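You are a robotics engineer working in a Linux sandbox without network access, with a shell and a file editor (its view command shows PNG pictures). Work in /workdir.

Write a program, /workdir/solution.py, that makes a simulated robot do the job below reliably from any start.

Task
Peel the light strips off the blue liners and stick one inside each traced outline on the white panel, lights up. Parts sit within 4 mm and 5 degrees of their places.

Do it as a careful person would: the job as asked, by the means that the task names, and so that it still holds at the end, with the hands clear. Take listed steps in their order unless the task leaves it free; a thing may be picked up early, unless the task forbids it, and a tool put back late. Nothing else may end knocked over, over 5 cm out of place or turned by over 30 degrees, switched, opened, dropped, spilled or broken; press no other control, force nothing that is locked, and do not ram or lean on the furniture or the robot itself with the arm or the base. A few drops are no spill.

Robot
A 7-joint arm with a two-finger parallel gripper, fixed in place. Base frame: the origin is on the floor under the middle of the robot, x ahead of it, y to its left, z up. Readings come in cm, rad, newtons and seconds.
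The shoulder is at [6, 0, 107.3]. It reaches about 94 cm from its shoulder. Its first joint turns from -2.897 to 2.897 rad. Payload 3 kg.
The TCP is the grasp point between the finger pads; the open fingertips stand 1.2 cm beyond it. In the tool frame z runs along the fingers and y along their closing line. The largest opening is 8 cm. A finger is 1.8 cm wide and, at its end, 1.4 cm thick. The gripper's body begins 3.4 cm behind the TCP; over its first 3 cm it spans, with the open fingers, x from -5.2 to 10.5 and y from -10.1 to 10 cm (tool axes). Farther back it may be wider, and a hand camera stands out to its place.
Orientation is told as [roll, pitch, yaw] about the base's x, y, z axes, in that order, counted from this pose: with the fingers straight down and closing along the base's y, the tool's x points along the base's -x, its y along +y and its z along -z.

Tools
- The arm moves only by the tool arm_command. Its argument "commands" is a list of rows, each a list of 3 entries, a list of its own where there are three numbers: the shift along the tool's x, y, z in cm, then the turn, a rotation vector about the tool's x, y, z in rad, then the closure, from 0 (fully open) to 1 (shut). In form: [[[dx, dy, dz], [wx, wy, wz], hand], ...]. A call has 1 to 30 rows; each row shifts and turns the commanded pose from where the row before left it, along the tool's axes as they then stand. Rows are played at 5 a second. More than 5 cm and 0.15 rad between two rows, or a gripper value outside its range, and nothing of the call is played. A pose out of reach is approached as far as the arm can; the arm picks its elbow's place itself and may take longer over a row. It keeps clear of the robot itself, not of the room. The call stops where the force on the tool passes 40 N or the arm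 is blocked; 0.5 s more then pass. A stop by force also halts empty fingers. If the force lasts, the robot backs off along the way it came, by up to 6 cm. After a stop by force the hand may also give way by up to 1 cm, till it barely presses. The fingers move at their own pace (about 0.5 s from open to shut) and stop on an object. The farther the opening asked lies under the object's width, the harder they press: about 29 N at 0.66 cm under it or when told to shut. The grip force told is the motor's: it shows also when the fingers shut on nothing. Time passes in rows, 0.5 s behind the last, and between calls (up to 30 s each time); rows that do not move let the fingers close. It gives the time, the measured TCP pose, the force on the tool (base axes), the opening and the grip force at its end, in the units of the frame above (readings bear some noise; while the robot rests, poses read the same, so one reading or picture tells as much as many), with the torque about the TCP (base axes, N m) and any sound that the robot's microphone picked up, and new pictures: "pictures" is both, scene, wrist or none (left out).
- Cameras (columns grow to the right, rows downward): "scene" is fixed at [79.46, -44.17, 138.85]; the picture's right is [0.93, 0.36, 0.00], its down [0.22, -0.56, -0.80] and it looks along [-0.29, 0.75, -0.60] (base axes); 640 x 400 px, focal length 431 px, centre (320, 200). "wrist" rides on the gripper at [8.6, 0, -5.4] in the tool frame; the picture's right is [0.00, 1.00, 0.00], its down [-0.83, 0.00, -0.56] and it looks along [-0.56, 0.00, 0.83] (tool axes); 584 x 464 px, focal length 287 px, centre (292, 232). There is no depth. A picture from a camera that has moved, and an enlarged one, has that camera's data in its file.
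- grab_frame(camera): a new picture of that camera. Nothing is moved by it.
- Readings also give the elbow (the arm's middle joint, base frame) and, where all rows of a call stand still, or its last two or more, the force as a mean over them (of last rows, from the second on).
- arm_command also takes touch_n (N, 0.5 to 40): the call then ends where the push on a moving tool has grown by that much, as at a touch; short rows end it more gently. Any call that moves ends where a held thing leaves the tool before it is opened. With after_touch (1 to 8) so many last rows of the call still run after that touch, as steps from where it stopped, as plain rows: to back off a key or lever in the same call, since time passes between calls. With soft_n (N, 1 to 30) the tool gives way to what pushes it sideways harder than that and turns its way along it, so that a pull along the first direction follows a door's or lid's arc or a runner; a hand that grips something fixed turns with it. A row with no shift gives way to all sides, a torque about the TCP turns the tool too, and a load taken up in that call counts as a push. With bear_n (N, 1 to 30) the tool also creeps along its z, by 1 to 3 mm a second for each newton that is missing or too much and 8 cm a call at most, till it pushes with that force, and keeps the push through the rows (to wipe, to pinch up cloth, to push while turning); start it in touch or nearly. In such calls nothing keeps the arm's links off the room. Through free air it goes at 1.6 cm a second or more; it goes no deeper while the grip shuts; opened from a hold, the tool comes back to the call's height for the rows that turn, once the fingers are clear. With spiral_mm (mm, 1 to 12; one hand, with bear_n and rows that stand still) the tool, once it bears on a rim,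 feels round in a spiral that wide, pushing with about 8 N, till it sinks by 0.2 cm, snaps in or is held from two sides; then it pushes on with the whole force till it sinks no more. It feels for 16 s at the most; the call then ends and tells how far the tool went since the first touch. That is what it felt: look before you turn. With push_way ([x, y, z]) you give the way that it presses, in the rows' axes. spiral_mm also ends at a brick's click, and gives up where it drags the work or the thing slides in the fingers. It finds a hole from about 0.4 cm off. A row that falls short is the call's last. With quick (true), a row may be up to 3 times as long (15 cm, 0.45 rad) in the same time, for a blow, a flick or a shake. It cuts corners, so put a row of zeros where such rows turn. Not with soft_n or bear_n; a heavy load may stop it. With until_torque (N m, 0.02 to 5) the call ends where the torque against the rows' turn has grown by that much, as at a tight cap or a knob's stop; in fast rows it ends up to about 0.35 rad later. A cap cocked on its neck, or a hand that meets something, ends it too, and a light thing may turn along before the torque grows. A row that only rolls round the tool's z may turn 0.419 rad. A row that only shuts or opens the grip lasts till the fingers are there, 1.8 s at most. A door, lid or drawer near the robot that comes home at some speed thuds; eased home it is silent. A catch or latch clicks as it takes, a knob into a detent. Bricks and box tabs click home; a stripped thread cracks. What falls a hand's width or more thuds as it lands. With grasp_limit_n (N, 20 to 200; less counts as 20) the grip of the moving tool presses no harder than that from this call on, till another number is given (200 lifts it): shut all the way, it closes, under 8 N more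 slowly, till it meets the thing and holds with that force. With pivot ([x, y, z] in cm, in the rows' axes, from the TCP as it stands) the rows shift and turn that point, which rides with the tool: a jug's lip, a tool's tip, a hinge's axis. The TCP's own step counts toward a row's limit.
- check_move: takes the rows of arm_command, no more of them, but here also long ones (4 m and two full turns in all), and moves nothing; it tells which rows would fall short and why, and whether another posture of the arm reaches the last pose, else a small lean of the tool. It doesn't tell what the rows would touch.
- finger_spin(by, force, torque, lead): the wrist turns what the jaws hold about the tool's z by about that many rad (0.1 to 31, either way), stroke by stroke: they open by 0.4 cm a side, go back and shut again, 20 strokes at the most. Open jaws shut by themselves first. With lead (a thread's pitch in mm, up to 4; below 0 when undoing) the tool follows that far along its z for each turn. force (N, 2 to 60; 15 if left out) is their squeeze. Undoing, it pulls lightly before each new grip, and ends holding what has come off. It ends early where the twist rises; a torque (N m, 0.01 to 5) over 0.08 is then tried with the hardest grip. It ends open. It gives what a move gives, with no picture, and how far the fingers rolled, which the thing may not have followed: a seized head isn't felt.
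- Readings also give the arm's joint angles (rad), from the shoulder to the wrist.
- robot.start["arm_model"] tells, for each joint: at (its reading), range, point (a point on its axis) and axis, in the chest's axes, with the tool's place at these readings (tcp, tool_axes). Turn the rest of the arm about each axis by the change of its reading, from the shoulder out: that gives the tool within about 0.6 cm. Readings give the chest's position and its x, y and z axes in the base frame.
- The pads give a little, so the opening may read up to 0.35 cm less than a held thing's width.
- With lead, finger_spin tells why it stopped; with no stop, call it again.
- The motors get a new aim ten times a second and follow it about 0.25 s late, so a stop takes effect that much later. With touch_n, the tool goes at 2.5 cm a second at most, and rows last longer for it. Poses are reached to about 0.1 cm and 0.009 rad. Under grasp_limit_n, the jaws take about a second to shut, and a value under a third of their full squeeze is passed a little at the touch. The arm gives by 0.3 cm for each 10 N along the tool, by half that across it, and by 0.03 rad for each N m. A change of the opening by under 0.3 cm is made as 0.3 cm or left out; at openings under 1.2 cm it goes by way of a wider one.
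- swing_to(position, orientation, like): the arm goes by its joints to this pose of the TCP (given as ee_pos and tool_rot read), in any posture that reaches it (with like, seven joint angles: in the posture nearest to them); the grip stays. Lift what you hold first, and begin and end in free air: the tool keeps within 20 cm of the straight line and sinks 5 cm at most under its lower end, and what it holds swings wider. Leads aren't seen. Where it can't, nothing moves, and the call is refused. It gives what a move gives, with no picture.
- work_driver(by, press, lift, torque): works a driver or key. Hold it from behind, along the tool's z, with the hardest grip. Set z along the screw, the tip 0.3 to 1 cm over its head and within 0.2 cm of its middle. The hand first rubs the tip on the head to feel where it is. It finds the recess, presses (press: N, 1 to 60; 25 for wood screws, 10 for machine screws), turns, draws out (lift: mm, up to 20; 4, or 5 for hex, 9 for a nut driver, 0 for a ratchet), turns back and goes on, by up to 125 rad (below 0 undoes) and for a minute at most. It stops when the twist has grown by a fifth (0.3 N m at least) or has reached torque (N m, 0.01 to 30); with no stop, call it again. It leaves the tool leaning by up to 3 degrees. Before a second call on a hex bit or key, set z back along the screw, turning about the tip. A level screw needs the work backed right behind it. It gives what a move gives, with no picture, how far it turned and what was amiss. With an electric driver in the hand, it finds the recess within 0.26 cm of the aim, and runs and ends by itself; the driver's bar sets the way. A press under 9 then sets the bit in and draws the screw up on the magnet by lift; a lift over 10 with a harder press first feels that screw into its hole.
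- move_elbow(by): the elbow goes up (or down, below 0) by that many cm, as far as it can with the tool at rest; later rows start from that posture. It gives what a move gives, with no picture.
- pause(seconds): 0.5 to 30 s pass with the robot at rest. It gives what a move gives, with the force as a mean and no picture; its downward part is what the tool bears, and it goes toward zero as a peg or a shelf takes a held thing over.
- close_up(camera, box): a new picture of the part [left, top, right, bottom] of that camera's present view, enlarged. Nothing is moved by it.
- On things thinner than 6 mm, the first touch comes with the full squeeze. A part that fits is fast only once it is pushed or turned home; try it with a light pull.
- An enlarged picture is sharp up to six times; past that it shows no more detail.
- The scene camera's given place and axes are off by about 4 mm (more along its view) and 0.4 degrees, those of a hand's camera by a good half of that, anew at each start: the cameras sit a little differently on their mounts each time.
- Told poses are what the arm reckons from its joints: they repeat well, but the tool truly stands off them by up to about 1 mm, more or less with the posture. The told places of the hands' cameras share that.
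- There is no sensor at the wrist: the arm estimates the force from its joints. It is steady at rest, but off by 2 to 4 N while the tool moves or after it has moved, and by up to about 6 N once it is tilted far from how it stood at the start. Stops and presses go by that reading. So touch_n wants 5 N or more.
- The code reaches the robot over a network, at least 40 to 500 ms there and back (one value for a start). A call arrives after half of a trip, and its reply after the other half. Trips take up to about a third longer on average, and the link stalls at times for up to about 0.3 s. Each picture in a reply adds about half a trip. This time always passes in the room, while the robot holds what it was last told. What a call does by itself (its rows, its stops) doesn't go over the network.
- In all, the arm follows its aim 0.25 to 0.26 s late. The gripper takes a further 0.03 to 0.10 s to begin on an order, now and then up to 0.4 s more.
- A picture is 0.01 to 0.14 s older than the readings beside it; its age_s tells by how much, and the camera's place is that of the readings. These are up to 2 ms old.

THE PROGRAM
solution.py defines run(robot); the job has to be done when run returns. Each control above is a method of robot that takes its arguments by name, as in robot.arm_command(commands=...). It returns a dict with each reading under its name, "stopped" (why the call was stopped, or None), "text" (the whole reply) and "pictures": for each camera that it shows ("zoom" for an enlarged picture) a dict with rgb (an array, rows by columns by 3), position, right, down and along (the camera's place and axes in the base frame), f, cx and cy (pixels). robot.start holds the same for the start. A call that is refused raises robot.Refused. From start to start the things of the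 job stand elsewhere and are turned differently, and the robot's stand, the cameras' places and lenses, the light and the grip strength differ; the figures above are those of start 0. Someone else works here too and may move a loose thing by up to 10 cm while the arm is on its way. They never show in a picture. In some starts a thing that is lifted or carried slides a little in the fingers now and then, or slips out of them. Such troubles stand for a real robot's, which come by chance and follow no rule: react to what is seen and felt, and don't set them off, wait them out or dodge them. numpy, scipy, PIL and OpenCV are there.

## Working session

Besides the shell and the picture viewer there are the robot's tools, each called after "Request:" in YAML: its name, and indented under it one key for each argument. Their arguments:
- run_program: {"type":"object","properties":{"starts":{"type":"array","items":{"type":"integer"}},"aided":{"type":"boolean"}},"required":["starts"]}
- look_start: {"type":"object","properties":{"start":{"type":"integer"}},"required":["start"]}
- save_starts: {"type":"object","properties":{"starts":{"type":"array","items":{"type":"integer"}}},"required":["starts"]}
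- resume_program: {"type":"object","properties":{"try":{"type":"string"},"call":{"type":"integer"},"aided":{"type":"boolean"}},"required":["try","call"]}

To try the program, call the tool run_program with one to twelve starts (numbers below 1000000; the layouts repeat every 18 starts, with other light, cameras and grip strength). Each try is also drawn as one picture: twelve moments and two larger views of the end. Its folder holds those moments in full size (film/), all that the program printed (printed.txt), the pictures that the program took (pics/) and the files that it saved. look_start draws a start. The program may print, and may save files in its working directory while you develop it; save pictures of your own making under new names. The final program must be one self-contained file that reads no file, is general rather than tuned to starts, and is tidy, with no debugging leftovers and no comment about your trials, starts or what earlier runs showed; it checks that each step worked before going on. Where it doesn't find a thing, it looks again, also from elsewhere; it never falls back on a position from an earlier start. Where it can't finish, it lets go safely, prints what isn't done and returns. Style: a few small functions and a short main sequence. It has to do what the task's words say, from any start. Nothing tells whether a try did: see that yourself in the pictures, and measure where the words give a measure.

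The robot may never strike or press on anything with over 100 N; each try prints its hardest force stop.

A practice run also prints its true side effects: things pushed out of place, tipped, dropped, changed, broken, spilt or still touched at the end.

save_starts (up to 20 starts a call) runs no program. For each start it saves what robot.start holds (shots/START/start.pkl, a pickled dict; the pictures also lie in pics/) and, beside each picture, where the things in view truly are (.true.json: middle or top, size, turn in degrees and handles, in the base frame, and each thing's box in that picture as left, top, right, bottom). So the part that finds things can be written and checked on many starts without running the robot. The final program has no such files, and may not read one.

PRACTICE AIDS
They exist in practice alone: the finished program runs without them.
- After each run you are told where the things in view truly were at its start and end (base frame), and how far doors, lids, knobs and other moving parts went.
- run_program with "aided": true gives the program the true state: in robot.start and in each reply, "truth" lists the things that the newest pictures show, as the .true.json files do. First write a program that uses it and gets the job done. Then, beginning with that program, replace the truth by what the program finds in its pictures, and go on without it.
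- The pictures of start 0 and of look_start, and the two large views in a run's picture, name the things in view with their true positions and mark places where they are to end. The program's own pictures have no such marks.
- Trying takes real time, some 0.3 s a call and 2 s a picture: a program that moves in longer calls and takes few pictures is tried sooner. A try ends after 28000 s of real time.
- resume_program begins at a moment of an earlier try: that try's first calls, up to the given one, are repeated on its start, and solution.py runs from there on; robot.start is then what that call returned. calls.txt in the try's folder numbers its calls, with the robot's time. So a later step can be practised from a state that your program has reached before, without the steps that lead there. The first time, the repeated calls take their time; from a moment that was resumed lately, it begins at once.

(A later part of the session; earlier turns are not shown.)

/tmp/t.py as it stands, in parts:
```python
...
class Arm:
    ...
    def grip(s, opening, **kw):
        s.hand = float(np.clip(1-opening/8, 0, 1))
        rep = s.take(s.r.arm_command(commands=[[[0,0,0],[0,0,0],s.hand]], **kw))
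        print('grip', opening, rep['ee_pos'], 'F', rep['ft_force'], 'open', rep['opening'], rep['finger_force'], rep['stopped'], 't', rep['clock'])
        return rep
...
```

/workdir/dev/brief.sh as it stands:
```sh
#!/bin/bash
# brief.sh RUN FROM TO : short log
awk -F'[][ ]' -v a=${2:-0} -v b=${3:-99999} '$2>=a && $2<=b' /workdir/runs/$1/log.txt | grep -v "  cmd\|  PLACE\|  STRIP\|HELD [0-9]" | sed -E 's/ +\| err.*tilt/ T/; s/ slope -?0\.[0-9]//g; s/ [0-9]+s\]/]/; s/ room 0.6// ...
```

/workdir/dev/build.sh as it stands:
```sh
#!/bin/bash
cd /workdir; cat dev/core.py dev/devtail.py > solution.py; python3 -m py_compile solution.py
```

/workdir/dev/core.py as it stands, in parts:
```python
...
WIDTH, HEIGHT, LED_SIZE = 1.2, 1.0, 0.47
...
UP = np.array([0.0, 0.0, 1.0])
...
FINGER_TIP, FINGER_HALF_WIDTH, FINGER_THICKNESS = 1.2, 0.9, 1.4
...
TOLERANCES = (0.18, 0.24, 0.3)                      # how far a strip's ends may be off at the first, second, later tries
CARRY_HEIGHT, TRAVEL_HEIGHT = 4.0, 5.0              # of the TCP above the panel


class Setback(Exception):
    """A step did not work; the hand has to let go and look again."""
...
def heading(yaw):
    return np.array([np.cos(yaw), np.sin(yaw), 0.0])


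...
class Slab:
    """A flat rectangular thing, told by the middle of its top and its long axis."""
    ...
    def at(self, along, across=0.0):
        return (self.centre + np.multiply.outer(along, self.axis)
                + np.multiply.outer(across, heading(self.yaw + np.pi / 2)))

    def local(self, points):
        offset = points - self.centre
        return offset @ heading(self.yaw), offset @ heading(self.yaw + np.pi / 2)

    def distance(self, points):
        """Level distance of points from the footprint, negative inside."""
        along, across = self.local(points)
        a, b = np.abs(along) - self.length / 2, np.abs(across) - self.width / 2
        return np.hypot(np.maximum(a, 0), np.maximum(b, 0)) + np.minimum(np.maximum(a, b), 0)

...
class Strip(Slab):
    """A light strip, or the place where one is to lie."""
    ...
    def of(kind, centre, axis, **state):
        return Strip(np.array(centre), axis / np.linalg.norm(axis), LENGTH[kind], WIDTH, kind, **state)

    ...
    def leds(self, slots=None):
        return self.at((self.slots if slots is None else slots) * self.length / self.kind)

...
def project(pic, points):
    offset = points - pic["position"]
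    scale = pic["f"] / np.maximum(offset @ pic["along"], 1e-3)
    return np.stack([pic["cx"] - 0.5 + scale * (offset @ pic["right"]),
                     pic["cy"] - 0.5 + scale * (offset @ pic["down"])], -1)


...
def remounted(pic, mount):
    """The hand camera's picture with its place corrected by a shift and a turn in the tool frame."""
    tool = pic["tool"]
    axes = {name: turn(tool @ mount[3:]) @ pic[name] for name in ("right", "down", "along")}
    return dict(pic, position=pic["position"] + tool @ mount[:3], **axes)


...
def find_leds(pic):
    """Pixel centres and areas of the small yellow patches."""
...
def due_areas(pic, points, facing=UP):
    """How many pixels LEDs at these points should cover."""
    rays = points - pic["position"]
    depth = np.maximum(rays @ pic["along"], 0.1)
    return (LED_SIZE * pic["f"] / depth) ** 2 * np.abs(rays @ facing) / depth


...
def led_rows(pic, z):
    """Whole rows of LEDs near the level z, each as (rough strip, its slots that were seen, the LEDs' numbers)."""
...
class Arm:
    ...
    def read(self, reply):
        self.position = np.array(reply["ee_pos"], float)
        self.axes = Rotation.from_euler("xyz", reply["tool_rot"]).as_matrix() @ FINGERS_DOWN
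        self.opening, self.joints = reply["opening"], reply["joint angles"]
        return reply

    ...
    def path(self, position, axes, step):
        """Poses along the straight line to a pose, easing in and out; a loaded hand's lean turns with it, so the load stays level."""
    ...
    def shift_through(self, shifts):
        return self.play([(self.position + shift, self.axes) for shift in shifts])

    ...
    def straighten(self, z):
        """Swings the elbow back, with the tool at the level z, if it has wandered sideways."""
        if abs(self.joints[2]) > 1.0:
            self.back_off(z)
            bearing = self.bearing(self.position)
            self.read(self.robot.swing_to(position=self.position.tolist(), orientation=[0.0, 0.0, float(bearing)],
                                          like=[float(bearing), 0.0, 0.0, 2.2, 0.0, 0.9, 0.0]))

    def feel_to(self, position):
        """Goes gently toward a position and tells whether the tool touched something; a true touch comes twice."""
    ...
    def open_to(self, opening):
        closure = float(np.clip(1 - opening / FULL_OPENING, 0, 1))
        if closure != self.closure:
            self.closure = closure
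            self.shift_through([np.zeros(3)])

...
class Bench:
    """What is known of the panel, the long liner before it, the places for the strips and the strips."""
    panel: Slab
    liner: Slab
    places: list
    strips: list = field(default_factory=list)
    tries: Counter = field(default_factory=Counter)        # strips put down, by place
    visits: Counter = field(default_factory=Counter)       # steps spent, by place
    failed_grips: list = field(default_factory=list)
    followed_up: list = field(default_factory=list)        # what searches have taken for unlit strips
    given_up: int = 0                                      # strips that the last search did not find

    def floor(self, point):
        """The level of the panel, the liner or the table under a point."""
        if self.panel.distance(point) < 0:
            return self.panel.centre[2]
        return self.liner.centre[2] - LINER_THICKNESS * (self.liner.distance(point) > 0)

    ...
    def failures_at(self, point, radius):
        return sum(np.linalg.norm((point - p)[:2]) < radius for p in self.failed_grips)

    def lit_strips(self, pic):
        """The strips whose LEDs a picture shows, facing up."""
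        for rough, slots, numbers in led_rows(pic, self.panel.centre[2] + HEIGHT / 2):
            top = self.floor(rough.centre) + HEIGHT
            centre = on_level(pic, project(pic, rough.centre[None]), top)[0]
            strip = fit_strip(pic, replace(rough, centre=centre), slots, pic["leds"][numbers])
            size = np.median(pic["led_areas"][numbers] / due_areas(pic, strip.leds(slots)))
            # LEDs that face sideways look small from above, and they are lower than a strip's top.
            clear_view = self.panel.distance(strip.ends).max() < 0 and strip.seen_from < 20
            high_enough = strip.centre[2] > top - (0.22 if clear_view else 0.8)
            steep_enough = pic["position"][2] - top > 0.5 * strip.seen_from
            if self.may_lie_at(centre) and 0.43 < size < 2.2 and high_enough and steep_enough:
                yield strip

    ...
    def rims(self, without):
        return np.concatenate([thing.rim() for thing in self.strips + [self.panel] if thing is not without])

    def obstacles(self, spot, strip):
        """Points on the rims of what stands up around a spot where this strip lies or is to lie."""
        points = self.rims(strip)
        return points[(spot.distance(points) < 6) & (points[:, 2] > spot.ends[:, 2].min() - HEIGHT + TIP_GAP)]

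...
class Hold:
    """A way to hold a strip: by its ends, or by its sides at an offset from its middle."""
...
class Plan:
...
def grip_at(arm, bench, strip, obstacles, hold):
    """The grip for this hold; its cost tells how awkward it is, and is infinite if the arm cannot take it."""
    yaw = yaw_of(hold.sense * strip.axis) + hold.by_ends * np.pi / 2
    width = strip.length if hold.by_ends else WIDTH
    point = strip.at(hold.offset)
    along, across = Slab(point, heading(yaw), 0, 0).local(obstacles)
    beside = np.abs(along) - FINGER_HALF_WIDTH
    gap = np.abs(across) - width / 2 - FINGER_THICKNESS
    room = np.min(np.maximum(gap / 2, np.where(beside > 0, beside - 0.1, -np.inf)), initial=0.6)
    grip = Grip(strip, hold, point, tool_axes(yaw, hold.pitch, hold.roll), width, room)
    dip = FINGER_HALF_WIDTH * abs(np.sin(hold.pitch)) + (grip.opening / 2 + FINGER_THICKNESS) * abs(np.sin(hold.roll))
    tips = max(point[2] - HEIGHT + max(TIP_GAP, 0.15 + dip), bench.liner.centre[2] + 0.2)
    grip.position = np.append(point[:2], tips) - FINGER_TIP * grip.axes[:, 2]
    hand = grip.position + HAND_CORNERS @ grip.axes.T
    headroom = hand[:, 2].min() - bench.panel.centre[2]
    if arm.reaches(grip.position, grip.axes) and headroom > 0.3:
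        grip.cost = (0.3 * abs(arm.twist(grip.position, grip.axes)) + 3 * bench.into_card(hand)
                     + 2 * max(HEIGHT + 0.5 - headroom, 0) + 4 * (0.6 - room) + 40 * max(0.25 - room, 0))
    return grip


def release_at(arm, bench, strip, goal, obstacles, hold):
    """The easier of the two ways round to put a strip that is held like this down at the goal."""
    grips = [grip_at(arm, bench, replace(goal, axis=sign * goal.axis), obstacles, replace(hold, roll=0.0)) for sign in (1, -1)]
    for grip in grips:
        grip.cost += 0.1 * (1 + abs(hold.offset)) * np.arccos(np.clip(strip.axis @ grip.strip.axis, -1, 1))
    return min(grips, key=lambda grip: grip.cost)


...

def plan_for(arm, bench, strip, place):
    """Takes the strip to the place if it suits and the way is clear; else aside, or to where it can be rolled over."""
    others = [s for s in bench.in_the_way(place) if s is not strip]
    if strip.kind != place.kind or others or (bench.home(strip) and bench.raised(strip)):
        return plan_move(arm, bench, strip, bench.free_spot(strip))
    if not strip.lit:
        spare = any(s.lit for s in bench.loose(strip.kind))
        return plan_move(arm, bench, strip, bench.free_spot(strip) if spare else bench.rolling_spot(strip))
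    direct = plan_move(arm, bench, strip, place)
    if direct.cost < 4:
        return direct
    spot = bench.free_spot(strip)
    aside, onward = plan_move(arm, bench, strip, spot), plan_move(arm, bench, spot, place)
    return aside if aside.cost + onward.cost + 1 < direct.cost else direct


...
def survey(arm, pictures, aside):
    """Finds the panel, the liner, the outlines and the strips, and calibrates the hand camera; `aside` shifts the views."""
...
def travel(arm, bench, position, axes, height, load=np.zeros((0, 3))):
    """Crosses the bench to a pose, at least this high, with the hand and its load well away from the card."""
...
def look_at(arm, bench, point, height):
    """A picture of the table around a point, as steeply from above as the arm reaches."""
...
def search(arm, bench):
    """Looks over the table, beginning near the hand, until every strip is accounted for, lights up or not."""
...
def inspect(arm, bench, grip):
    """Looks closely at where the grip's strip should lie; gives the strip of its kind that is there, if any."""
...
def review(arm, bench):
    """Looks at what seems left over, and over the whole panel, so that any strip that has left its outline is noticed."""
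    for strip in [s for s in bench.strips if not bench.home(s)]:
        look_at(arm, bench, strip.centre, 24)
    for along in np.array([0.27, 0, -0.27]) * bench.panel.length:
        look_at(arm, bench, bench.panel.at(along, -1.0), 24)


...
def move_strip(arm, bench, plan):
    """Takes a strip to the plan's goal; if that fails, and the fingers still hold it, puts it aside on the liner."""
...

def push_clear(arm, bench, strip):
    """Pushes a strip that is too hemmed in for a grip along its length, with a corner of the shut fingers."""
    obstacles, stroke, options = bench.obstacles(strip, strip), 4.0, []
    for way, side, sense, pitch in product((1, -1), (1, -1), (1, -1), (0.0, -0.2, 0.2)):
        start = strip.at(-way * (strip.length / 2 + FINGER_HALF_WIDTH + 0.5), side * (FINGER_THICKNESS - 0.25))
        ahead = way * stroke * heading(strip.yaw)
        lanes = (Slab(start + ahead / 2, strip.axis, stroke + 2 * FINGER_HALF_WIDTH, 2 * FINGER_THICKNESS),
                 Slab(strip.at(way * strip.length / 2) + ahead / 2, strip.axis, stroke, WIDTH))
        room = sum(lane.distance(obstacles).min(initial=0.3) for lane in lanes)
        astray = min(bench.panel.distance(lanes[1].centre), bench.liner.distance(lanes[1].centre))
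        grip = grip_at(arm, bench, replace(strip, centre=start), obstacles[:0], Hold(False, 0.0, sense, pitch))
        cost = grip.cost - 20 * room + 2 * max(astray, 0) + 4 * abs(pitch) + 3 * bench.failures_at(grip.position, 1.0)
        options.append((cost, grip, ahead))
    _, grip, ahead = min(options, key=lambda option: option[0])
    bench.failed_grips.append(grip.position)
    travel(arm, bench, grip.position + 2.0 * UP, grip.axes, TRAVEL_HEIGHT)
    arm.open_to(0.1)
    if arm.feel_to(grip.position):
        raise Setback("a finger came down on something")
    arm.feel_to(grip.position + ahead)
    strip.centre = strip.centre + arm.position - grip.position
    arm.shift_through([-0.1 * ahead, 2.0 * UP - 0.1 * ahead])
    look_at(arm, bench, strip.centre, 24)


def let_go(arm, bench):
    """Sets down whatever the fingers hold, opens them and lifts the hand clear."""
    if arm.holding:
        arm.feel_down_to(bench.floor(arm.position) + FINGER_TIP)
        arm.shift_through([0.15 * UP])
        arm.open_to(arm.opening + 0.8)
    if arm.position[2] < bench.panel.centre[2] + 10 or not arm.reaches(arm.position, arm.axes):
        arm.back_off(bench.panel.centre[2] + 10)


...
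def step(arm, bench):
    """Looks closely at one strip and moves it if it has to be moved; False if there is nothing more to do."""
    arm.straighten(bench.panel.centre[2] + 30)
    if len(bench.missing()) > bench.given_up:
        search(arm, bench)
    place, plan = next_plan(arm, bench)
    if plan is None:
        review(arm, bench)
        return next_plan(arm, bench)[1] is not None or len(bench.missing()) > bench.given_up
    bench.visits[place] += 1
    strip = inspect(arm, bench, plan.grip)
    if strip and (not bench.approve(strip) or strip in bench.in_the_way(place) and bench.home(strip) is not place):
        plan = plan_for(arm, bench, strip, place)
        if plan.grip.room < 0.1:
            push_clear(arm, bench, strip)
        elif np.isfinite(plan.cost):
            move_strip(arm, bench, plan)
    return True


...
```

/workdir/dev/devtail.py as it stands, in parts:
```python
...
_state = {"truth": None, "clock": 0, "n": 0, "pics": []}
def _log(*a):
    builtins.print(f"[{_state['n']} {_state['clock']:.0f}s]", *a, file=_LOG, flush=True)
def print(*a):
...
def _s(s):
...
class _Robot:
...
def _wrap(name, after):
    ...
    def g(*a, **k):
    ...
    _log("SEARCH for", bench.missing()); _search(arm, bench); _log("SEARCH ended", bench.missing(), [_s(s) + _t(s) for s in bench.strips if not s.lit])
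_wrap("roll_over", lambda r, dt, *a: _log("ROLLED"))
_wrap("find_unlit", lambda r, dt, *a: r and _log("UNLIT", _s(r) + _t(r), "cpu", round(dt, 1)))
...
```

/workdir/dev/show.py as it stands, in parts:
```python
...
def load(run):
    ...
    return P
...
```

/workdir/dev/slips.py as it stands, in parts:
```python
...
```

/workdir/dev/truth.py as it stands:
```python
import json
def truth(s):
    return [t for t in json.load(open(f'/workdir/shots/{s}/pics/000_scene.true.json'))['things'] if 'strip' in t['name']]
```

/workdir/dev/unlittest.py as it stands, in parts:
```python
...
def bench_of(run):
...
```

```bash
cd /workdir; cat > dev/pitchfit.py <<'E'
import sys, re, pickle, time; sys.path.insert(0,'/workdir/dev')
from core import *
from unlittest import load, bench_of
np.set_printoptions(suppress=True, precision=3, linewidth=200)
for run in sys.argv[1:]:
    P=load(run)[10:90]; b=bench_of(run); D=[]; old=new=bad0=bad1=0; sizes=[]; t0=time.time()
    for p in P:
        if p['opening']<1.5 or not p['truth']: continue
        def true(s): return [t for t in p['truth'] if abs(t['size'][0]-s.length)<0.1 and np.linalg.norm((np.array(t['centre'])-s.centre)[:2])<1.0 and t['tilt']<20]
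        S=list(b.lit_strips(p)); old+=sum(bool(true(s)) for s in S); bad0+=sum(not true(s) for s in S)
        p['leds'],p['led_areas']=find_leds(p)
        S=list(b.lit_strips(p)); new+=sum(bool(true(s)) for s in S); bad1+=sum(not true(s) for s in S)
        for s,slots,n in led_rows(p,75.6):
            c=true(s)
            if c and c[0]['tilt']<0.6:
                t=c[0]; ax=heading(np.radians(t['yaw'])); ax*=np.sign(ax@s.axis); st=Strip.of(s.kind,np.array(t['centre'])+0.5*UP,ax)
                D.append((p,st,slots,p['leds'][n])); sizes.append(np.median(p['led_areas'][n]/due_areas(p,st.leds(slots))))
    K={3:7,7:8,17:9}
    f=lambda x: np.concatenate([(project(remounted(p,x[:6]),s.leds(sl*(1+x[K[s.kind]]))+x[6]*UP)-pix).ravel() for p,s,sl,pix in D]+[x[:3]/0.3,x[3:6]/0.006,x[6:7]/0.01])
    x=least_squares(f,np.zeros(10),loss='soft_l1',x_scale='jac').x
    print(run,'old',old,bad0,'new',new,bad1,'size',np.percentile(sizes,[0,2,50,98]).round(2),'mount',x[:3].round(2),'pitch%',(100*x[7:]).round(2))
E
python3 dev/pitchfit.py $(ls runs | grep "^0\(17\|20\|21\)" | grep -v 020_start6) 018_start19 018_start25
```

```text
017_start0 old 187 3 new 188 4 size [0.73 0.74 0.83 1.34] mount [ 0.01 -0.12 -0.1 ] pitch% [-0.11 -0.05 -0.07]
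017_start16 old 102 0 new 103 0 size [0.66 0.69 0.77 0.98] mount [-0.06  0.04 -0.23] pitch% [ 0.14  0.1  -0.09]
017_start2 old 107 3 new 108 1 size [0.78 0.79 0.85 0.98] mount [-0.09 -0.02 -0.18] pitch% [0.2  0.11 0.21]
017_start9 old 260 3 new 274 0 size [0.74 0.75 0.8  1.25] mount [-0.04 -0.05 -0.17] pitch% [0.08 0.05 0.19]
020_start3 old 79 0 new 79 0 size [0.72 0.72 0.82 0.93] mount [-0.02 -0.01  0.  ] pitch% [-0.06 -0.14  0.13]
020_start4 old 80 0 new 80 0 size [0.72 0.73 0.84 0.96] mount [ 0.01 -0.03 -0.13] pitch% [0.03 0.04 0.09]
020_start5 old 91 0 new 91 0 size [0.71 0.72 0.86 1.03] mount [-0.11 -0.   -0.13] pitch% [-0.1 -0.1 -0.2]
020_start7 old 92 0 new 92 0 size [0.72 0.73 0.84 1.  ] mount [-0.12  0.09 -0.3 ] pitch% [ 0.07 -0.07 -0.43]
020_start8 old 152 0 new 152 0 size [0.61 0.62 0.72 0.9 ] mount [ 0.02 -0.04 -0.19] pitch% [0.13 0.01 0.18]
021_start46 old 135 0 new 135 0 size [0.72 0.73 0.81 0.89] mount [-0.04 -0.01 -0.09] pitch% [-0.04  0.1   0.04]
021_start47 old 81 0 new 82 0 size [0.65 0.67 0.79 1.1 ] mount [ 0.02 -0.01 -0.09] pitch% [-0.14  0.03  0.18]
021_start48 old 79 0 new 81 0 size [0.69 0.71 0.82 1.11] mount [-0.05  0.04 -0.06] pitch% [-0.15 -0.12 -0.12]
021_start49 old 85 0 new 86 0 size [0.66 0.68 0.76 0.96] mount [-0.02  0.08 -0.21] pitch% [0.2  0.04 0.09]
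021_start50 old 73 0 new 74 0 size [0.67 0.7  0.77 1.01] mount [ 0.06  0.03 -0.13] pitch% [-0.07  0.06  0.13]
021_start51 old 121 6 new 151 0 size [0.73 0.76 0.91 1.2 ] mount [-0.02  0.13 -0.09] pitch% [ 0.14 -0.02 -0.14]
021_start53 old 82 1 new 82 0 size [0.72 0.73 0.83 0.99] mount [-0.1   0.02 -0.18] pitch% [-0.22 -0.24  0.03]
021_start6 old 72 0 new 72 0 size [0.65 0.65 0.7  0.99] mount [-0.05  0.04 -0.04] pitch% [-0.03 -0.2   0.01]
018_start19 old 29 0 new 29 0 size [0.54 0.55 0.62 0.75] mount [-0.01  0.01 -0.03] pitch% [-0.24 -0.12  0.  ]
018_start25 old 37 0 new 37 0 size [0.62 0.63 0.7  0.89] mount [ 0.1  -0.05 -0.09] pitch% [0.07 0.03 0.  ]
```

```bash
cd /workdir; python3 - <<'E'
s=open('dev/core.py').read()
def sub(a,b,n=1):
    global s
    assert s.count(a)==n,(a,s.count(a))
    s=s.replace(a,b)
sub('''bench.liner.centre[2] + 0.2)''','''bench.liner.centre[2] + 0.25)''')
sub('''            size = np.median(pic["led_areas"][numbers] / due_areas(pic, strip.leds(slots)))
            # LEDs that face sideways look small from above, and they are lower than a strip's top.
''','''            self.led_sizes.append(np.median(pic["led_areas"][numbers] / due_areas(pic, strip.leds(slots))))
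            # LEDs that face sideways look smaller than the others from above, and they are lower than a strip's top.
            large_enough = 0.56 * min(np.median(self.led_sizes), 0.8) < self.led_sizes[-1] < 2.2
''')
sub('''0.43 < size < 2.2 and high_enough''','''large_enough and high_enough''')
sub('''    failed_grips: list = field(default_factory=list)
''','''    led_sizes: list = field(default_factory=list)          # how large LEDs have looked, as shares of their due
    failed_grips: list = field(default_factory=list)
''')
open('dev/core.py','w').write(s)
E
cat > dev/exp_carry.py <<'E'

# ======== experiment: carry a short strip to and fro ========
def run(robot):
    r = _Robot(robot); arm = Arm(r); bench = survey(arm, r.start["pictures"], 0.0)
    none = np.zeros((0, 3)); res = []
    try:
        for k in range(30):
            by_ends = k % 2 == 0
            try:
                arm.straighten(bench.panel.centre[2] + 30)
                if not any(s.kind == 3 and s.lit for s in bench.strips): break
                strip = max((s for s in bench.strips if s.kind == 3 and s.lit), key=lambda s: (bench.panel.distance(s.centre) < 0, min(s.distance(bench.rims(s)).min(), 3)))
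                u = -12 if bench.panel.local(strip.centre)[0] > 0 else 12
                goal = max((Strip.of(3, bench.panel.at(u, v) + UP, bench.panel.axis) for v in (-5, -1)), key=lambda g: min(g.distance(bench.rims(strip)).min(), 4))
                def best(strip):
                    o = []
                    for sense in (1, -1):
                        h = Hold(by_ends, 0.0, sense, 0.0); g = grip_at(arm, bench, strip, bench.obstacles(strip, strip), h); rel = release_at(arm, bench, strip, goal, none, h)
                        o.append(Plan(g, rel, g.cost + rel.cost))
                    return min(o, key=lambda p: p.cost)
                strip = inspect(arm, bench, best(strip).grip)
                if not strip or not strip.lit: continue
                move_strip(arm, bench, best(strip)); res.append("E" if by_ends else "S")
            except Setback as e:
                res.append(("E" if by_ends else "S") + "!" + ("drop" if "left" in str(e) else str(e)[:25])); let_go(arm, bench); look_at(arm, bench, arm.position, 26)
        print(*res)
    finally: pickle.dump(_state["pics"], open("pics.pkl", "wb"))
E
cat dev/core.py dev/devtail.py dev/exp_carry.py > solution.py; python3 -m py_compile solution.py
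```

```text
(no output)
```

Request:
run_program:
  starts: [53,49,3]
  aided: true

```text
start 53: the program ran to its end; ended at 736 s after 572 calls; force stops 0; side effects: none; picture: runs/022_start53/film.png
truly, at the start (base frame, cm): long light strip middle [26.2, 44.1, 74.8], turned 45.0 degrees; long light strip middle [54.7, 15.6, 74.8], turned 74.0 degrees; long light strip middle [20.7, 50.3, 74.5], turned 58.0 degrees; long light strip middle [47.0, 23.3, 74.8], turned 45.0 degrees; long light strip middle [29.2, 41.1, 74.8], turned 45.0 degrees; long light strip middle [63.0, 10.2, 74.8], turned -108.0 degrees; long light strip middle [34.3, 32.5, 74.8], turned 50.0 degrees; long light strip middle [50.0, 20.3, 74.8], turned 45.0 degrees; long light strip middle [38.1, 32.2, 74.8], turned 45.0 degrees; short light strip middle [35.0, 39.5, 74.8], turned -150.0 degrees; short light strip middle [75.7, 7.5, 74.7], turned 76.0 degrees; short light strip middle [44.0, 26.2, 74.8], turned 45.0 degrees; underline light strip middle [75.1, 12.9, 74.8], turned 45.0 degrees
truly, at the end (base frame, cm): long light strip middle [26.2, 44.1, 74.8], turned 45.0 degrees; long light strip middle [54.7, 15.6, 74.8], turned 74.0 degrees; long light strip middle [20.7, 50.3, 74.5], turned 58.0 degrees; long light strip middle [47.0, 23.3, 74.8], turned 45.0 degrees; long light strip middle [29.2, 41.1, 74.8], turned 45.0 degrees; long light strip middle [63.0, 10.2, 74.8], turned -108.0 degrees; long light strip middle [34.3, 32.5, 74.8], turned 50.0 degrees; long light strip middle [50.0, 20.3, 74.8], turned 45.0 degrees; long light strip middle [38.1, 32.2, 74.8], turned 45.0 degrees; short light strip middle [35.0, 39.5, 74.8], turned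 -150.0 degrees; short light strip middle [43.8, 45.8, 75.5], turned 135.0 degrees; lettering leaflet middle [75.1, 53.2, 87.3], turned -46.0 degrees
E S E S E S E S E S E S E S E S E S E S E S E S E!drop S E S E S

start 49: the program ran to its end; ended at 829 s after 573 calls; force stops 0; side effects: none; picture: runs/022_start49/film.png
truly, at the start (base frame, cm): long light strip middle [52.4, 25.8, 74.8], turned -45.0 degrees; long light strip middle [49.7, -15.2, 74.8], turned 0.0 degrees; long light strip middle [49.7, 10.0, 74.8], turned 0.0 degrees; long light strip middle [49.7, -6.8, 74.8], turned 0.0 degrees; long light strip middle [49.7, 18.4, 74.8], turned 0.0 degrees; long light strip middle [47.3, -35.2, 74.8], turned 97.0 degrees; long light strip middle [49.7, 1.6, 74.8], turned 0.0 degrees; long light strip middle [49.7, -11.0, 74.8], turned 0.0 degrees; long light strip middle [49.7, 5.8, 74.8], turned 0.0 degrees; short light strip middle [49.7, 14.2, 74.8], turned 0.0 degrees; short light strip middle [42.1, -22.6, 74.5], turned 83.0 degrees; short light strip middle [49.7, -2.6, 74.8], turned 0.0 degrees; underline light strip middle [70.3, -33.7, 74.8], turned 18.0 degrees
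truly, at the end (base frame, cm): long light strip middle [52.4, 25.8, 74.8], turned -45.0 degrees; long light strip middle [49.7, -15.2, 74.8], turned 0.0 degrees; long light strip middle [49.7, 10.0, 74.8], turned 0.0 degrees; long light strip middle [49.7, -6.8, 74.8], turned 0.0 degrees; long light strip middle [49.7, 18.4, 74.8], turned 0.0 degrees; long light strip middle [47.3, -35.2, 74.8], turned 97.0 degrees; long light strip middle [49.7, 1.6, 74.8], turned 0.0 degrees; long light strip middle [49.7, -11.0, 74.8], turned 0.0 degrees; long light strip middle [49.7, 5.8, 74.8], turned 0.0 degrees; short light strip middle [49.7, 14.2, 74.8], turned 0.0 degrees; short light strip middle [63.2, -12.7, 75.5], turned 90.0 degrees; short light strip middle [49.7, -2.6, 74.8], turned 0.0 degrees; underline light strip middle [70.3, -33.7, 74.8], turned 18.0 degrees; lettering leaflet middle [96.1, -5.5, 87.3], turned -85.0 degrees
E S E S E S E S E S E S E S E S E S E S E S E S E S E S E S

start 3: the program ran to its end; ended at 755 s after 572 calls; force stops 0; side effects: none; picture: runs/022_start3/film.png
truly, at the start (base frame, cm): long light strip middle [15.9, 57.1, 74.8], turned -70.0 degrees; long light strip middle [48.2, 16.7, 74.8], turned 8.0 degrees; long light strip middle [24.5, 45.7, 74.8], turned 45.0 degrees; long light strip middle [36.4, 33.9, 74.8], turned 45.0 degrees; long light strip middle [33.4, 36.2, 74.8], turned -139.0 degrees; long light strip middle [68.5, 18.2, 74.5], turned 72.0 degrees; long light strip middle [30.5, 39.8, 74.8], turned 45.0 degrees; long light strip middle [40.0, 27.9, 74.8], turned 170.0 degrees; long light strip middle [27.5, 42.8, 74.8], turned 45.0 degrees; short light strip middle [8.1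, 55.5, 74.5], turned -85.0 degrees; short light strip middle [48.8, 25.9, 74.8], turned -146.0 degrees; short light strip middle [22.6, 48.4, 74.8], turned -149.0 degrees; underline light strip middle [64.5, 23.5, 74.8], turned 45.0 degrees; lettering leaflet middle [72.4, 61.2, 87.3], turned -53.0 degrees
truly, at the end (base frame, cm): long light strip middle [15.9, 57.1, 74.8], turned -70.0 degrees; long light strip middle [48.2, 16.7, 74.8], turned 8.0 degrees; long light strip middle [24.5, 45.7, 74.8], turned 45.0 degrees; long light strip middle [36.4, 33.9, 74.8], turned 45.0 degrees; long light strip middle [33.4, 36.2, 74.8], turned -139.0 degrees; long light strip middle [68.5, 18.2, 74.5], turned 72.0 degrees; long light strip middle [30.5, 39.8, 74.8], turned 45.0 degrees; long light strip middle [40.0, 27.9, 74.8], turned 170.0 degrees; long light strip middle [27.5, 42.8, 74.8], turned 45.0 degrees; short light strip middle [33.1, 56.4, 75.5], turned -45.0 degrees; short light strip middle [48.8, 25.9, 74.8], turned -146.0 degrees; short light strip middle [22.6, 48.4, 74.8], turned -149.0 degrees; underline light strip middle [64.5, 23.5, 74.8], turned 45.0 degrees; lettering leaflet middle [72.4, 61.2, 87.3], turned -53.0 degrees
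E S E S E S E S E S E S E S E S E S E!drop S E S E S E S E S E S
```

```bash
cd /workdir; python3 dev/slips.py 022 | cut -c1-150; python3 - <<'E'
import re,numpy as np
np.set_printoptions(suppress=True,precision=2)
for kind in ('side','ends'):
    E=[]
    for r in (53,49,3):
        for l in open(f'/workdir/runs/022_start{r}/log.txt'):
            if 'TAKE' in l: cur=kind in l.split('cost')[1].split('room')[0]
            m=re.search(r'HELD.*err \[([^]]*)\] (\S+) tilt (\d+)',l)
            if m and cur: E.append([*map(float,m[1].split()),float(m[2]),float(m[3])])
    E=np.array(E); print(kind,len(E),np.sqrt((E**2).mean(0)),np.abs(E).max(0))
E
cat dev/plantest.py
```

```text
022_start3 take 19 ('3', 'ends', '0') call+ 6 DROP 7 row 7 op 4.88 -> 0.0
022_start53 take 25 ('3', 'ends', '0') call+ 6 DROP 7 row 5 op 4.93 -> 0.0
Counter({('3', 'ends'): 45, ('3', 'side'): 45})
side 45 [0.06 0.07 0.14 0.24 0.3 ] [0.13 0.17 0.26 0.5  1.  ]
ends 43 [0.04 0.09 0.16 0.21 0.46] [0.1  0.2  0.26 0.6  1.  ]
import sys, time; sys.path.insert(0,'/workdir/dev')
import json, pickle
from truth import truth
from core import *
np.set_printoptions(suppress=True, precision=1, linewidth=200)
P = json.load(open('/workdir/dev/panels.json'))
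OUT = [(7,-22.0,1.8,105.9),(7,-17.35,1.8,74.1),(7,-12.75,1.8,105.9),(7,-8.15,1.8,74.1),(7,-1.6,1.8,90),(7,3.4,1.8,90),(7,8,1.8,122.3),(7,12.6,1.8,90),(3,21.1,6.7,0),(3,21.1,1.8,0),(3,21.1,-3.1,0),(7,17.6,1.8,90),(17,0,-8,0)]
class R: pass
for k in map(int, sys.argv[1:]):
    c, yaw = P[str(k)]
    pan = Slab(np.array(c+[74.92]), heading(yaw), 54, 21); liner = Slab(pan.at(0,-18.4)-0.7*UP, heading(yaw), 53.3, 13)
    places = [Strip.of(kd, pan.at(u,v)+UP, heading(yaw+np.radians(a))) for kd,u,v,a in OUT]
    T = max((truth(s) for s in (k,k+18)), key=len)
    b = Bench(pan, liner, places, [Strip.of({28:17,11:7,5:3}[round(t['size'][0])], np.array(t['centre'])+0.42*UP, heading(np.radians(t['yaw']))) for t in T])
    r = R(); r.start = pickle.load(open(f'/workdir/shots/{k}/start.pkl','rb')); arm = Arm(r)
    t0 = time.time(); out = []
    for _ in range(30):
        place, plan = next_plan(arm, b)
        if plan is None: break
        b.strips.remove(plan.grip.strip); home = b.home(plan.release.strip)
        b.strips.append(replace(plan.release.strip, settled=bool(home)))
        h = plan.grip.hold
        if plan.cost > 2 or not home:
            hand = plan.release.position + HAND_CORNERS @ plan.release.axes.T
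            out.append(f"#{places.index(place)}{'' if home else '(aside)'} c{plan.cost:.1f} {'E' if h.by_ends else 'S'} o{h.offset:g} p{np.degrees(h.pitch):.0f} r{np.degrees(h.roll):.0f} room {plan.grip.room:.2f}/{plan.release.room:.2f} head {hand[:,2].min()-74.92:.1f} card {b.into_card(hand):.1f}")
    print(k, len(T), "open", [places.index(p) for p in b.open_places()], "%.0fs" % (time.time()-t0), " | ".join(out))
```

```bash
cd /workdir; sed -i 's/if plan.cost > 2 or not home:/if plan.cost > 3 or not home or h.by_ends:/' dev/plantest.py; python3 dev/plantest.py $(seq 0 17) | cut -c1-260; python3 - <<'E'
import json,glob,numpy as np
P=json.load(open('/workdir/dev/panels.json'))
seen=set()
for f in sorted(glob.glob('/workdir/shots/*/pics/*.true.json')):
    k=int(f.split('/')[3])%18
    for t in json.load(open(f))['things']:
        if 'leaf' in t['name'] and k not in seen:
            seen.add(k); c,y=P[str(k)]; d=np.array(t['centre'][:2])-c
            print(k,'u %.1f v %.1f'%(d@[np.cos(y),np.sin(y)],d@[-np.sin(y),np.cos(y)]),t['yaw']-np.degrees(y),t['size'],t['tilt'])
E
```

```text
0 13 open [] 3s #8(aside) c0.8 S o0 p0 r0 room 0.60/0.60 head 4.2 card 0.0 | #8 c2.8 E o0 p-8 r0 room 0.60/0.60 head 3.4 card 0.0 | #10 c10.1 S o1.5 p-8 r0 room 0.11/0.60 head 3.4 card 0.0 | #12 c4.9 S o-6 p-8 r0 room 0.60/0.60 head 3.4 card 0.0
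1 13 open [] 0s #8 c2.1 E o0 p0 r0 room 0.60/0.60 head 4.9 card 0.0
2 13 open [] 0s #8 c1.7 E o0 p0 r0 room 0.60/0.60 head 4.9 card 0.0 | #10 c2.1 E o0 p0 r0 room 0.60/0.60 head 4.9 card 0.0
3 13 open [] 0s #8 c2.1 E o0 p0 r0 room 0.60/0.60 head 4.9 card 0.0 | #10 c2.3 E o0 p0 r0 room 0.52/0.60 head 4.9 card 0.0
4 13 open [] 1s #8(aside) c1.7 S o-0.5 p0 r0 room 0.35/0.60 head 4.2 card 0.0 | #8 c1.7 E o0 p0 r0 room 0.60/0.60 head 4.9 card 0.0 | #10 c2.0 E o0 p0 r0 room 0.60/0.60 head 4.9 card 0.0
5 13 open [] 2s #8 c1.9 E o0 p0 r0 room 0.60/0.60 head 4.9 card 0.0 | #10 c2.6 E o0 p0 r0 room 0.50/0.60 head 4.9 card 0.0
6 13 open [] 0s #8 c1.6 E o0 p0 r0 room 0.60/0.60 head 4.9 card 0.0
7 13 open [] 1s #8 c6.4 E o0 p24 r0 room 0.60/0.60 head 2.6 card 0.0
8 13 open [] 3s #7 c7.8 S o-4.5 p0 r0 room 0.20/0.60 head 4.9 card 0.0 | #8 c1.7 E o0 p0 r0 room 0.60/0.60 head 4.9 card 0.0
9 13 open [] 2s #8 c3.5 E o0 p-12 r0 room 0.60/0.60 head 2.7 card 0.0 | #12 c7.6 S o10 p-8 r6 room 0.60/0.60 head 3.4 card 0.0
10 13 open [] 2s #8 c6.4 E o0 p24 r0 room 0.60/0.60 head 2.6 card 0.0 | #12 c6.2 S o-9 p-8 r0 room 0.60/0.60 head 3.4 card 0.0
11 13 open [] 1s #8 c2.2 E o0 p-4 r0 room 0.60/0.60 head 4.2 card 0.0
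12 13 open [] 1s #8 c2.8 E o0 p-8 r0 room 0.60/0.60 head 3.4 card 0.0
13 13 open [] 0s #8 c1.7 E o0 p0 r0 room 0.60/0.60 head 4.9 card 0.0
14 13 open [] 1s #8 c6.2 E o0 p24 r0 room 0.60/0.60 head 2.6 card 0.0
15 13 open [] 0s #8 c1.7 E o0 p0 r0 room 0.60/0.60 head 4.9 card 0.0
16 13 open [] 2s #8(aside) c0.6 S o0 p0 r0 room 0.60/0.60 head 4.2 card 0.0 | #8 c6.2 E o0 p24 r0 room 0.60/0.60 head 2.6 card 0.0 | #9 c2.9 E o0 p-8 r0 room 0.60/0.60 head 3.4 card 0.0
17 13 open [] 0s #8 c2.2 E o0 p0 r0 room 0.60/0.60 head 4.9 card 0.0
1 u 7.5 v 24.5 6.0 [42.0, 19.3, 26.5] 0
5 u 4.3 v 23.6 -4.0 [42.0, 19.3, 26.5] 0
6 u -9.8 v 26.6 0.0 [42.0, 19.3, 26.5] 0
3 u 12.4 v 26.4 -8.0 [42.0, 19.3, 26.5] 0
```

```bash
cd /workdir; python3 - <<'E'
s=open('dev/core.py').read()
def sub(a,b,n=1):
    global s
    assert s.count(a)==n,(a,s.count(a))
    s=s.replace(a,b)
i=s.index('def push_clear('); j=s.index('def let_go(')
s=s[:i]+'''def push_clear(arm, bench, grip):
    """Pushes a strip that is too hemmed in for a grip along its length, from the pose that was planned for that."""
    bench.failed_grips.append(grip.position)
    travel(arm, bench, grip.position + 2.0 * UP, grip.axes, TRAVEL_HEIGHT)
    arm.open_to(0.1)
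    if arm.feel_to(grip.position) and arm.position[2] > grip.position[2] + 0.35:
        raise Setback("a finger came down on something")
    arm.feel_to(arm.position + PUSH_STROKE * grip.strip.axis)
    arm.shift_through([-0.4 * grip.strip.axis, 2.0 * UP - 0.4 * grip.strip.axis])
    look_at(arm, bench, arm.position + grip.strip.length / 2 * grip.strip.axis, 24)


'''+s[j:]
sub('''def plan_for(arm''','''def plan_push(arm, bench, strip):
    """The pose behind a strip's end from which a corner of the shut fingers can best push it along its length."""
    obstacles, grips = bench.obstacles(strip, strip), []
    for way, side, sense, pitch in product((1, -1), (1, -1), (1, -1), (0.0, -0.2, 0.2)):
        ahead = replace(strip, axis=way * heading(strip.yaw))
        start = replace(ahead, centre=ahead.at(-strip.length / 2 - FINGER_HALF_WIDTH - 0.5, side * (FINGER_THICKNESS - 0.25)))
        fingers = Slab(start.at(PUSH_STROKE / 2), ahead.axis, PUSH_STROKE + 2 * FINGER_HALF_WIDTH, 2 * FINGER_THICKNESS)
        lane = Slab(ahead.at((strip.length + PUSH_STROKE) / 2), ahead.axis, PUSH_STROKE, WIDTH)
        room = fingers.distance(obstacles).min(initial=0.3) + 0.3 * lane.distance(obstacles).min(initial=0.3)
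        astray = max(min(bench.panel.distance(lane.centre), bench.liner.distance(lane.centre)), 0)
        grips.append(grip_at(arm, bench, start, obstacles[:0], Hold(False, 0.0, sense, pitch)))
        grips[-1].cost += 2 * astray - 20 * room + 4 * abs(pitch) + 3 * bench.failures_at(grips[-1].position, 1.0)
    return min(grips, key=lambda grip: grip.cost)


def plan_for(arm''')
sub('''        if plan.grip.room < 0.1:
            push_clear(arm, bench, strip)
''','''        push = plan_push(arm, bench, strip)
        if plan.grip.room < 0.15 and push.cost < plan.cost:
            push_clear(arm, bench, push)
''')
sub('''CARRY_HEIGHT, TRAVEL_HEIGHT = 4.0, 5.0              # of the TCP above the panel
''','''CARRY_HEIGHT, TRAVEL_HEIGHT = 4.0, 5.0              # of the TCP above the panel
PUSH_STROKE = 4.5
''')
open('dev/core.py','w').write(s)
s=open('dev/devtail.py').read()
s=s.replace('''_wrap("roll_over"''','''_push = push_clear
def push_clear(arm, bench, grip):
    _log("PUSH", _s(grip.strip), "cost", round(grip.cost, 1)); _push(arm, bench, grip)
_wrap("roll_over"''')
open('dev/devtail.py','w').write(s)
E
python3 - <<'E'
import sys; sys.path.insert(0,'/workdir/dev')
from unlittest import *
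b=bench_of('021_start46')
L=open('/workdir/runs/021_start46/log.txt').read()
m=re.search(r'mount \[([^]]*)\] \[([^]]*)\]',L)
mount=list(map(float,m[1].split()))+[float(np.radians(float(x))) for x in m[2].split()]
open('/workdir/dev/exp_resume.py','w').write(f'''

def survey(arm, pictures, aside):
    arm.mount = np.array({mount})
    e = heading({float(b.panel.yaw)})
    bench = Bench(Slab(np.array({b.panel.centre.tolist()}), e, 54, 21), Slab(np.array({b.liner.centre.tolist()}), e, 53.3, 13), [Strip.of(k, np.array(c), heading(y)) for k, c, y in {[(p.kind,p.centre.tolist(),float(p.yaw)) for p in b.places]}])
    review(arm, bench)
    return bench
''')
E
cat dev/core.py dev/devtail.py dev/exp_resume.py > solution.py; python3 -m py_compile solution.py
```

```text
(no output)
```

Request:
resume_program:
  try: "021_start46"
  call: 434
  aided: true

```text
start 46: the program ran to its end; ended at 1126 s after 351 calls; force stops 0; side effects: none; picture: runs/023_start46/film.png
truly, at the start (base frame, cm): long light strip middle [22.3, 59.4, 74.5], turned 38.0 degrees; long light strip middle [67.7, 16.6, 74.8], turned 44.0 degrees; long light strip middle [38.7, 45.7, 74.8], turned 45.0 degrees; long light strip middle [50.6, 33.9, 74.8], turned 45.0 degrees; long light strip middle [30.0, 43.3, 74.5], turned 130.0 degrees; long light strip middle [59.5, 20.9, 74.8], turned 60.0 degrees; long light strip middle [26.3, 53.3, 74.8], turned 34.0 degrees; long light strip middle [53.5, 30.9, 74.8], turned 45.0 degrees; long light strip middle [40.0, 33.2, 74.5], turned -44.0 degrees; short light strip middle [33.8, 48.1, 74.8], turned -126.0 degrees; short light strip middle [63.8, 17.6, 74.7], turned 36.0 degrees; short light strip middle [47.6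, 36.8, 74.8], turned 45.0 degrees; underline light strip middle [86.4, 26.9, 74.8], turned 72.0 degrees
truly, at the end (base frame, cm): long light strip middle [66.2, 47.2, 75.5], turned 77.0 degrees; long light strip middle [69.5, 44.1, 75.5], turned 45.0 degrees; long light strip middle [45.0, 68.4, 75.5], turned 61.0 degrees; long light strip middle [48.4, 65.1, 75.5], turned 29.0 degrees; long light strip middle [72.9, 40.4, 75.5], turned 45.0 degrees; long light strip middle [63.0, 50.5, 75.5], turned 45.0 degrees; long light strip middle [59.5, 54.0, 75.5], turned 45.0 degrees; long light strip middle [54.8, 58.7, 75.5], turned 30.0 degrees; long light strip middle [51.5, 61.9, 75.5], turned 61.0 degrees; short light strip middle [78.8, 41.5, 75.5], turned -46.0 degrees; short light strip middle [72.0, 34.6, 75.5], turned -45.0 degrees; short light strip middle [75.3, 38.0, 75.5], turned 135.0 degrees; underline light strip middle [53.7, 45.9, 75.5], turned 135.0 degrees; lettering leaflet middle [77.1, 72.2, 87.3], turned -40.0 degrees
stopped in row 5: the held thing left the tool; the commanded pose is now the measured one; looking again
stopped in row 4: the held thing left the tool; the commanded pose is now the measured one; looking again
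13 of 13 outlines hold their strips.
```

```bash
cd /workdir; python3 dev/score.py 023_start46; bash dev/brief.sh 023_start46 0 9999 140 | grep -v "lit T 0 misfit 0.[01] "; grep -B3 "left the tool" runs/023_start46/log.txt | grep cmd | sed -E 's/ q \[[^]]*\]//' | cut -c1-130
```

```text
023_start46 OK  n=13 origin 5.5,70.4 bias [-0.02  0.02] worst 0.15 cm (#10) 1.0 deg z [75.5]
[10] REVIEW open 13 map 12
[10] SEARCH for [17]
[16] SEARCH ended [] []
[20] INSPECT 7[47.9 65.4 75.9] 36.2 lit T 0 misfit 1.1 map 13 
[20] TAKE 7[47.9 65.4 75.9] 36.2 cost 0.8 side room 0.5 goal ASIDE 7[58.8 25.6 75.2] -45.2
[43] INSPECT 7[52.2 60.8 75.9] 66.4 lit T 0 misfit 1.7 map 13 
[43] PUSH 7[50.5 54.0 75.9] 66.4 cost 6.7
[60] INSPECT 7[51.3 62.0 75.9] 65.1 lit T 0 misfit 0.6 map 13 
[60] PUSH 7[47.3 56.2 75.9] 65.1 cost -5.7
[76] INSPECT 7[53.1 62.7 75.9] 66.3 lit T 0 misfit 2.2 map 13 
[76] PUSH 7[51.4 55.9 75.9] 66.3 cost 20.9
[91] INSPECT 7[52.3 64.1 75.9] 65.2 lit T 0 misfit 2.5 map 13 
[91] TAKE 7[52.3 64.1 75.9] 65.2 cost 2.0 side offset -4.5 goal ASIDE 7[29.9 54.8 75.2] 44.8
[97] PRINT stopped in row 5: the held thing left the tool; the commanded pose is now the measured one; looking again
[99] SEARCH for [7]
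[104] SEARCH ended [] []
[108] INSPECT 7[54.8 66.3 75.9] -113.2 lit T 0 misfit 5.6 map 13 
[108] TAKE 7[54.8 66.3 75.9] -113.2 cost 2.5 side offset 1.5 pitch -12 roll 0 goal ASIDE 7[29.9 54.8 75.2] -135.2
[126] INSPECT 7[45.2 61.1 75.9] 56.5 lit T 0 misfit 6.0 map 13 
[126] TAKE 7[45.2 61.1 75.9] 56.5 cost 0.3 side room 0.5 goal PLACE 7[48.2 65.1 75.9] 29.1
[149] INSPECT 7[55. 56.8 75.9] 83.3 lit T 0 misfit 6.3 map 13 
[149] TAKE 7[55. 56.8 75.9] 83.3 cost 0.3 side goal PLACE 7[51.5 61.8 75.9] 61.0
[171] INSPECT 7[29.9 54.7 75.2] 44.8 lit T 0 misfit 20.6 map 13 
[171] TAKE 7[29.9 54.7 75.2] 44.8 cost 0.3 side room 0.5 goal PLACE 7[54.7 58.6 75.9] 29.3
[194] INSPECT 7[58.8 25.6 75.2] -45.1 lit T 0 misfit 26.1 map 13 
[194] TAKE 7[58.8 25.6 75.2] -45.1 cost 0.5 side goal PLACE 7[59.3 54.0 75.9] 44.8
[219] INSPECT 7[62.5 50.6 75.9] -132.3 lit T 2 misfit 0.6 map 13 
[219] TAKE 7[62.5 50.6 75.9] -132.3 cost 0.2 side offset 0.5 goal PLACE 7[62.9 50.4 75.9] -135.1
[244] TAKE 7[72.9 40.5 75.9] 44.6 cost 1.9 side offset -2.5 goal ASIDE 7[58.8 25.6 75.2] -45.2
[275] INSPECT 7[58.9 25.5 75.2] -45.0 lit T 0 misfit 26.2 map 13 
[275] TAKE 7[58.9 25.5 75.2] -45.0 cost 1.9 side offset -2.5 goal PLACE 7[72.9 40.4 75.9] 44.8
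[297] INSPECT 17[41.8 42.4 75.2] -44.6 lit T 0 misfit 12.3 map 13 
[297] TAKE 17[41.8 42.4 75.2] -44.6 cost 0.9 side goal PLACE 17[53.6 45.8 75.9] -45.0
[303] PRINT stopped in row 4: the held thing left the tool; the commanded pose is now the measured one; looking again
[305] SEARCH for [17]
[313] SEARCH ended [] []
[317] INSPECT 17[53.4 45.6 75.9] 135.3 lit T 0 misfit 0.3 map 13 
[317] TAKE 17[53.4 45.6 75.9] 135.3 cost 0.9 side goal PLACE 17[53.6 45.8 75.9] 135.0
[346] REVIEW open 0 map 13
[351] PRINT 13 of 13 outlines hold their strips.
[94 782s]   cmd 7 [50.5, 60.07, 76.41] [0.002, 0.005, 1.139] F [-2.2, 0.8, 1.8] op 2.36 
[95 783s]   cmd 1 [50.5, 60.06, 76.41] [0.002, 0.005, 1.139] F [-0.9, 3.9, 2.1] op 1.1 
[96 784s]   cmd 2 [50.46, 60.06, 78.93] [0.002, 0.005, 1.139] F [-0.9, 1.0, 0.5] op 1.1 
[97 786s]   cmd 7 [35.14, 54.66, 78.98] [0.005, 0.0, 0.913] F [-0.9, 1.0, -0.5] op 0.0 stopped in row 5: the held thing left the t
[300 1055s]   cmd 7 [41.9, 42.44, 75.77] [0.0, 0.005, 2.36] F [-1.0, 1.7, 0.6] op 2.4 
[301 1056s]   cmd 1 [41.89, 42.44, 75.78] [0.0, 0.005, 2.361] F [-1.4, 1.7, 0.6] op 1.1 
[302 1057s]   cmd 3 [41.94, 42.46, 80.93] [0.002, 0.005, 2.359] F [-0.2, 2.8, 1.7] op 1.1 
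[303 1059s]   cmd 4 [53.71, 45.91, 80.99] [0.002, 0.005, 2.361] F [-0.8, -0.6, 0.5] op 0.0 stopped in row 4: the held thing left t
```

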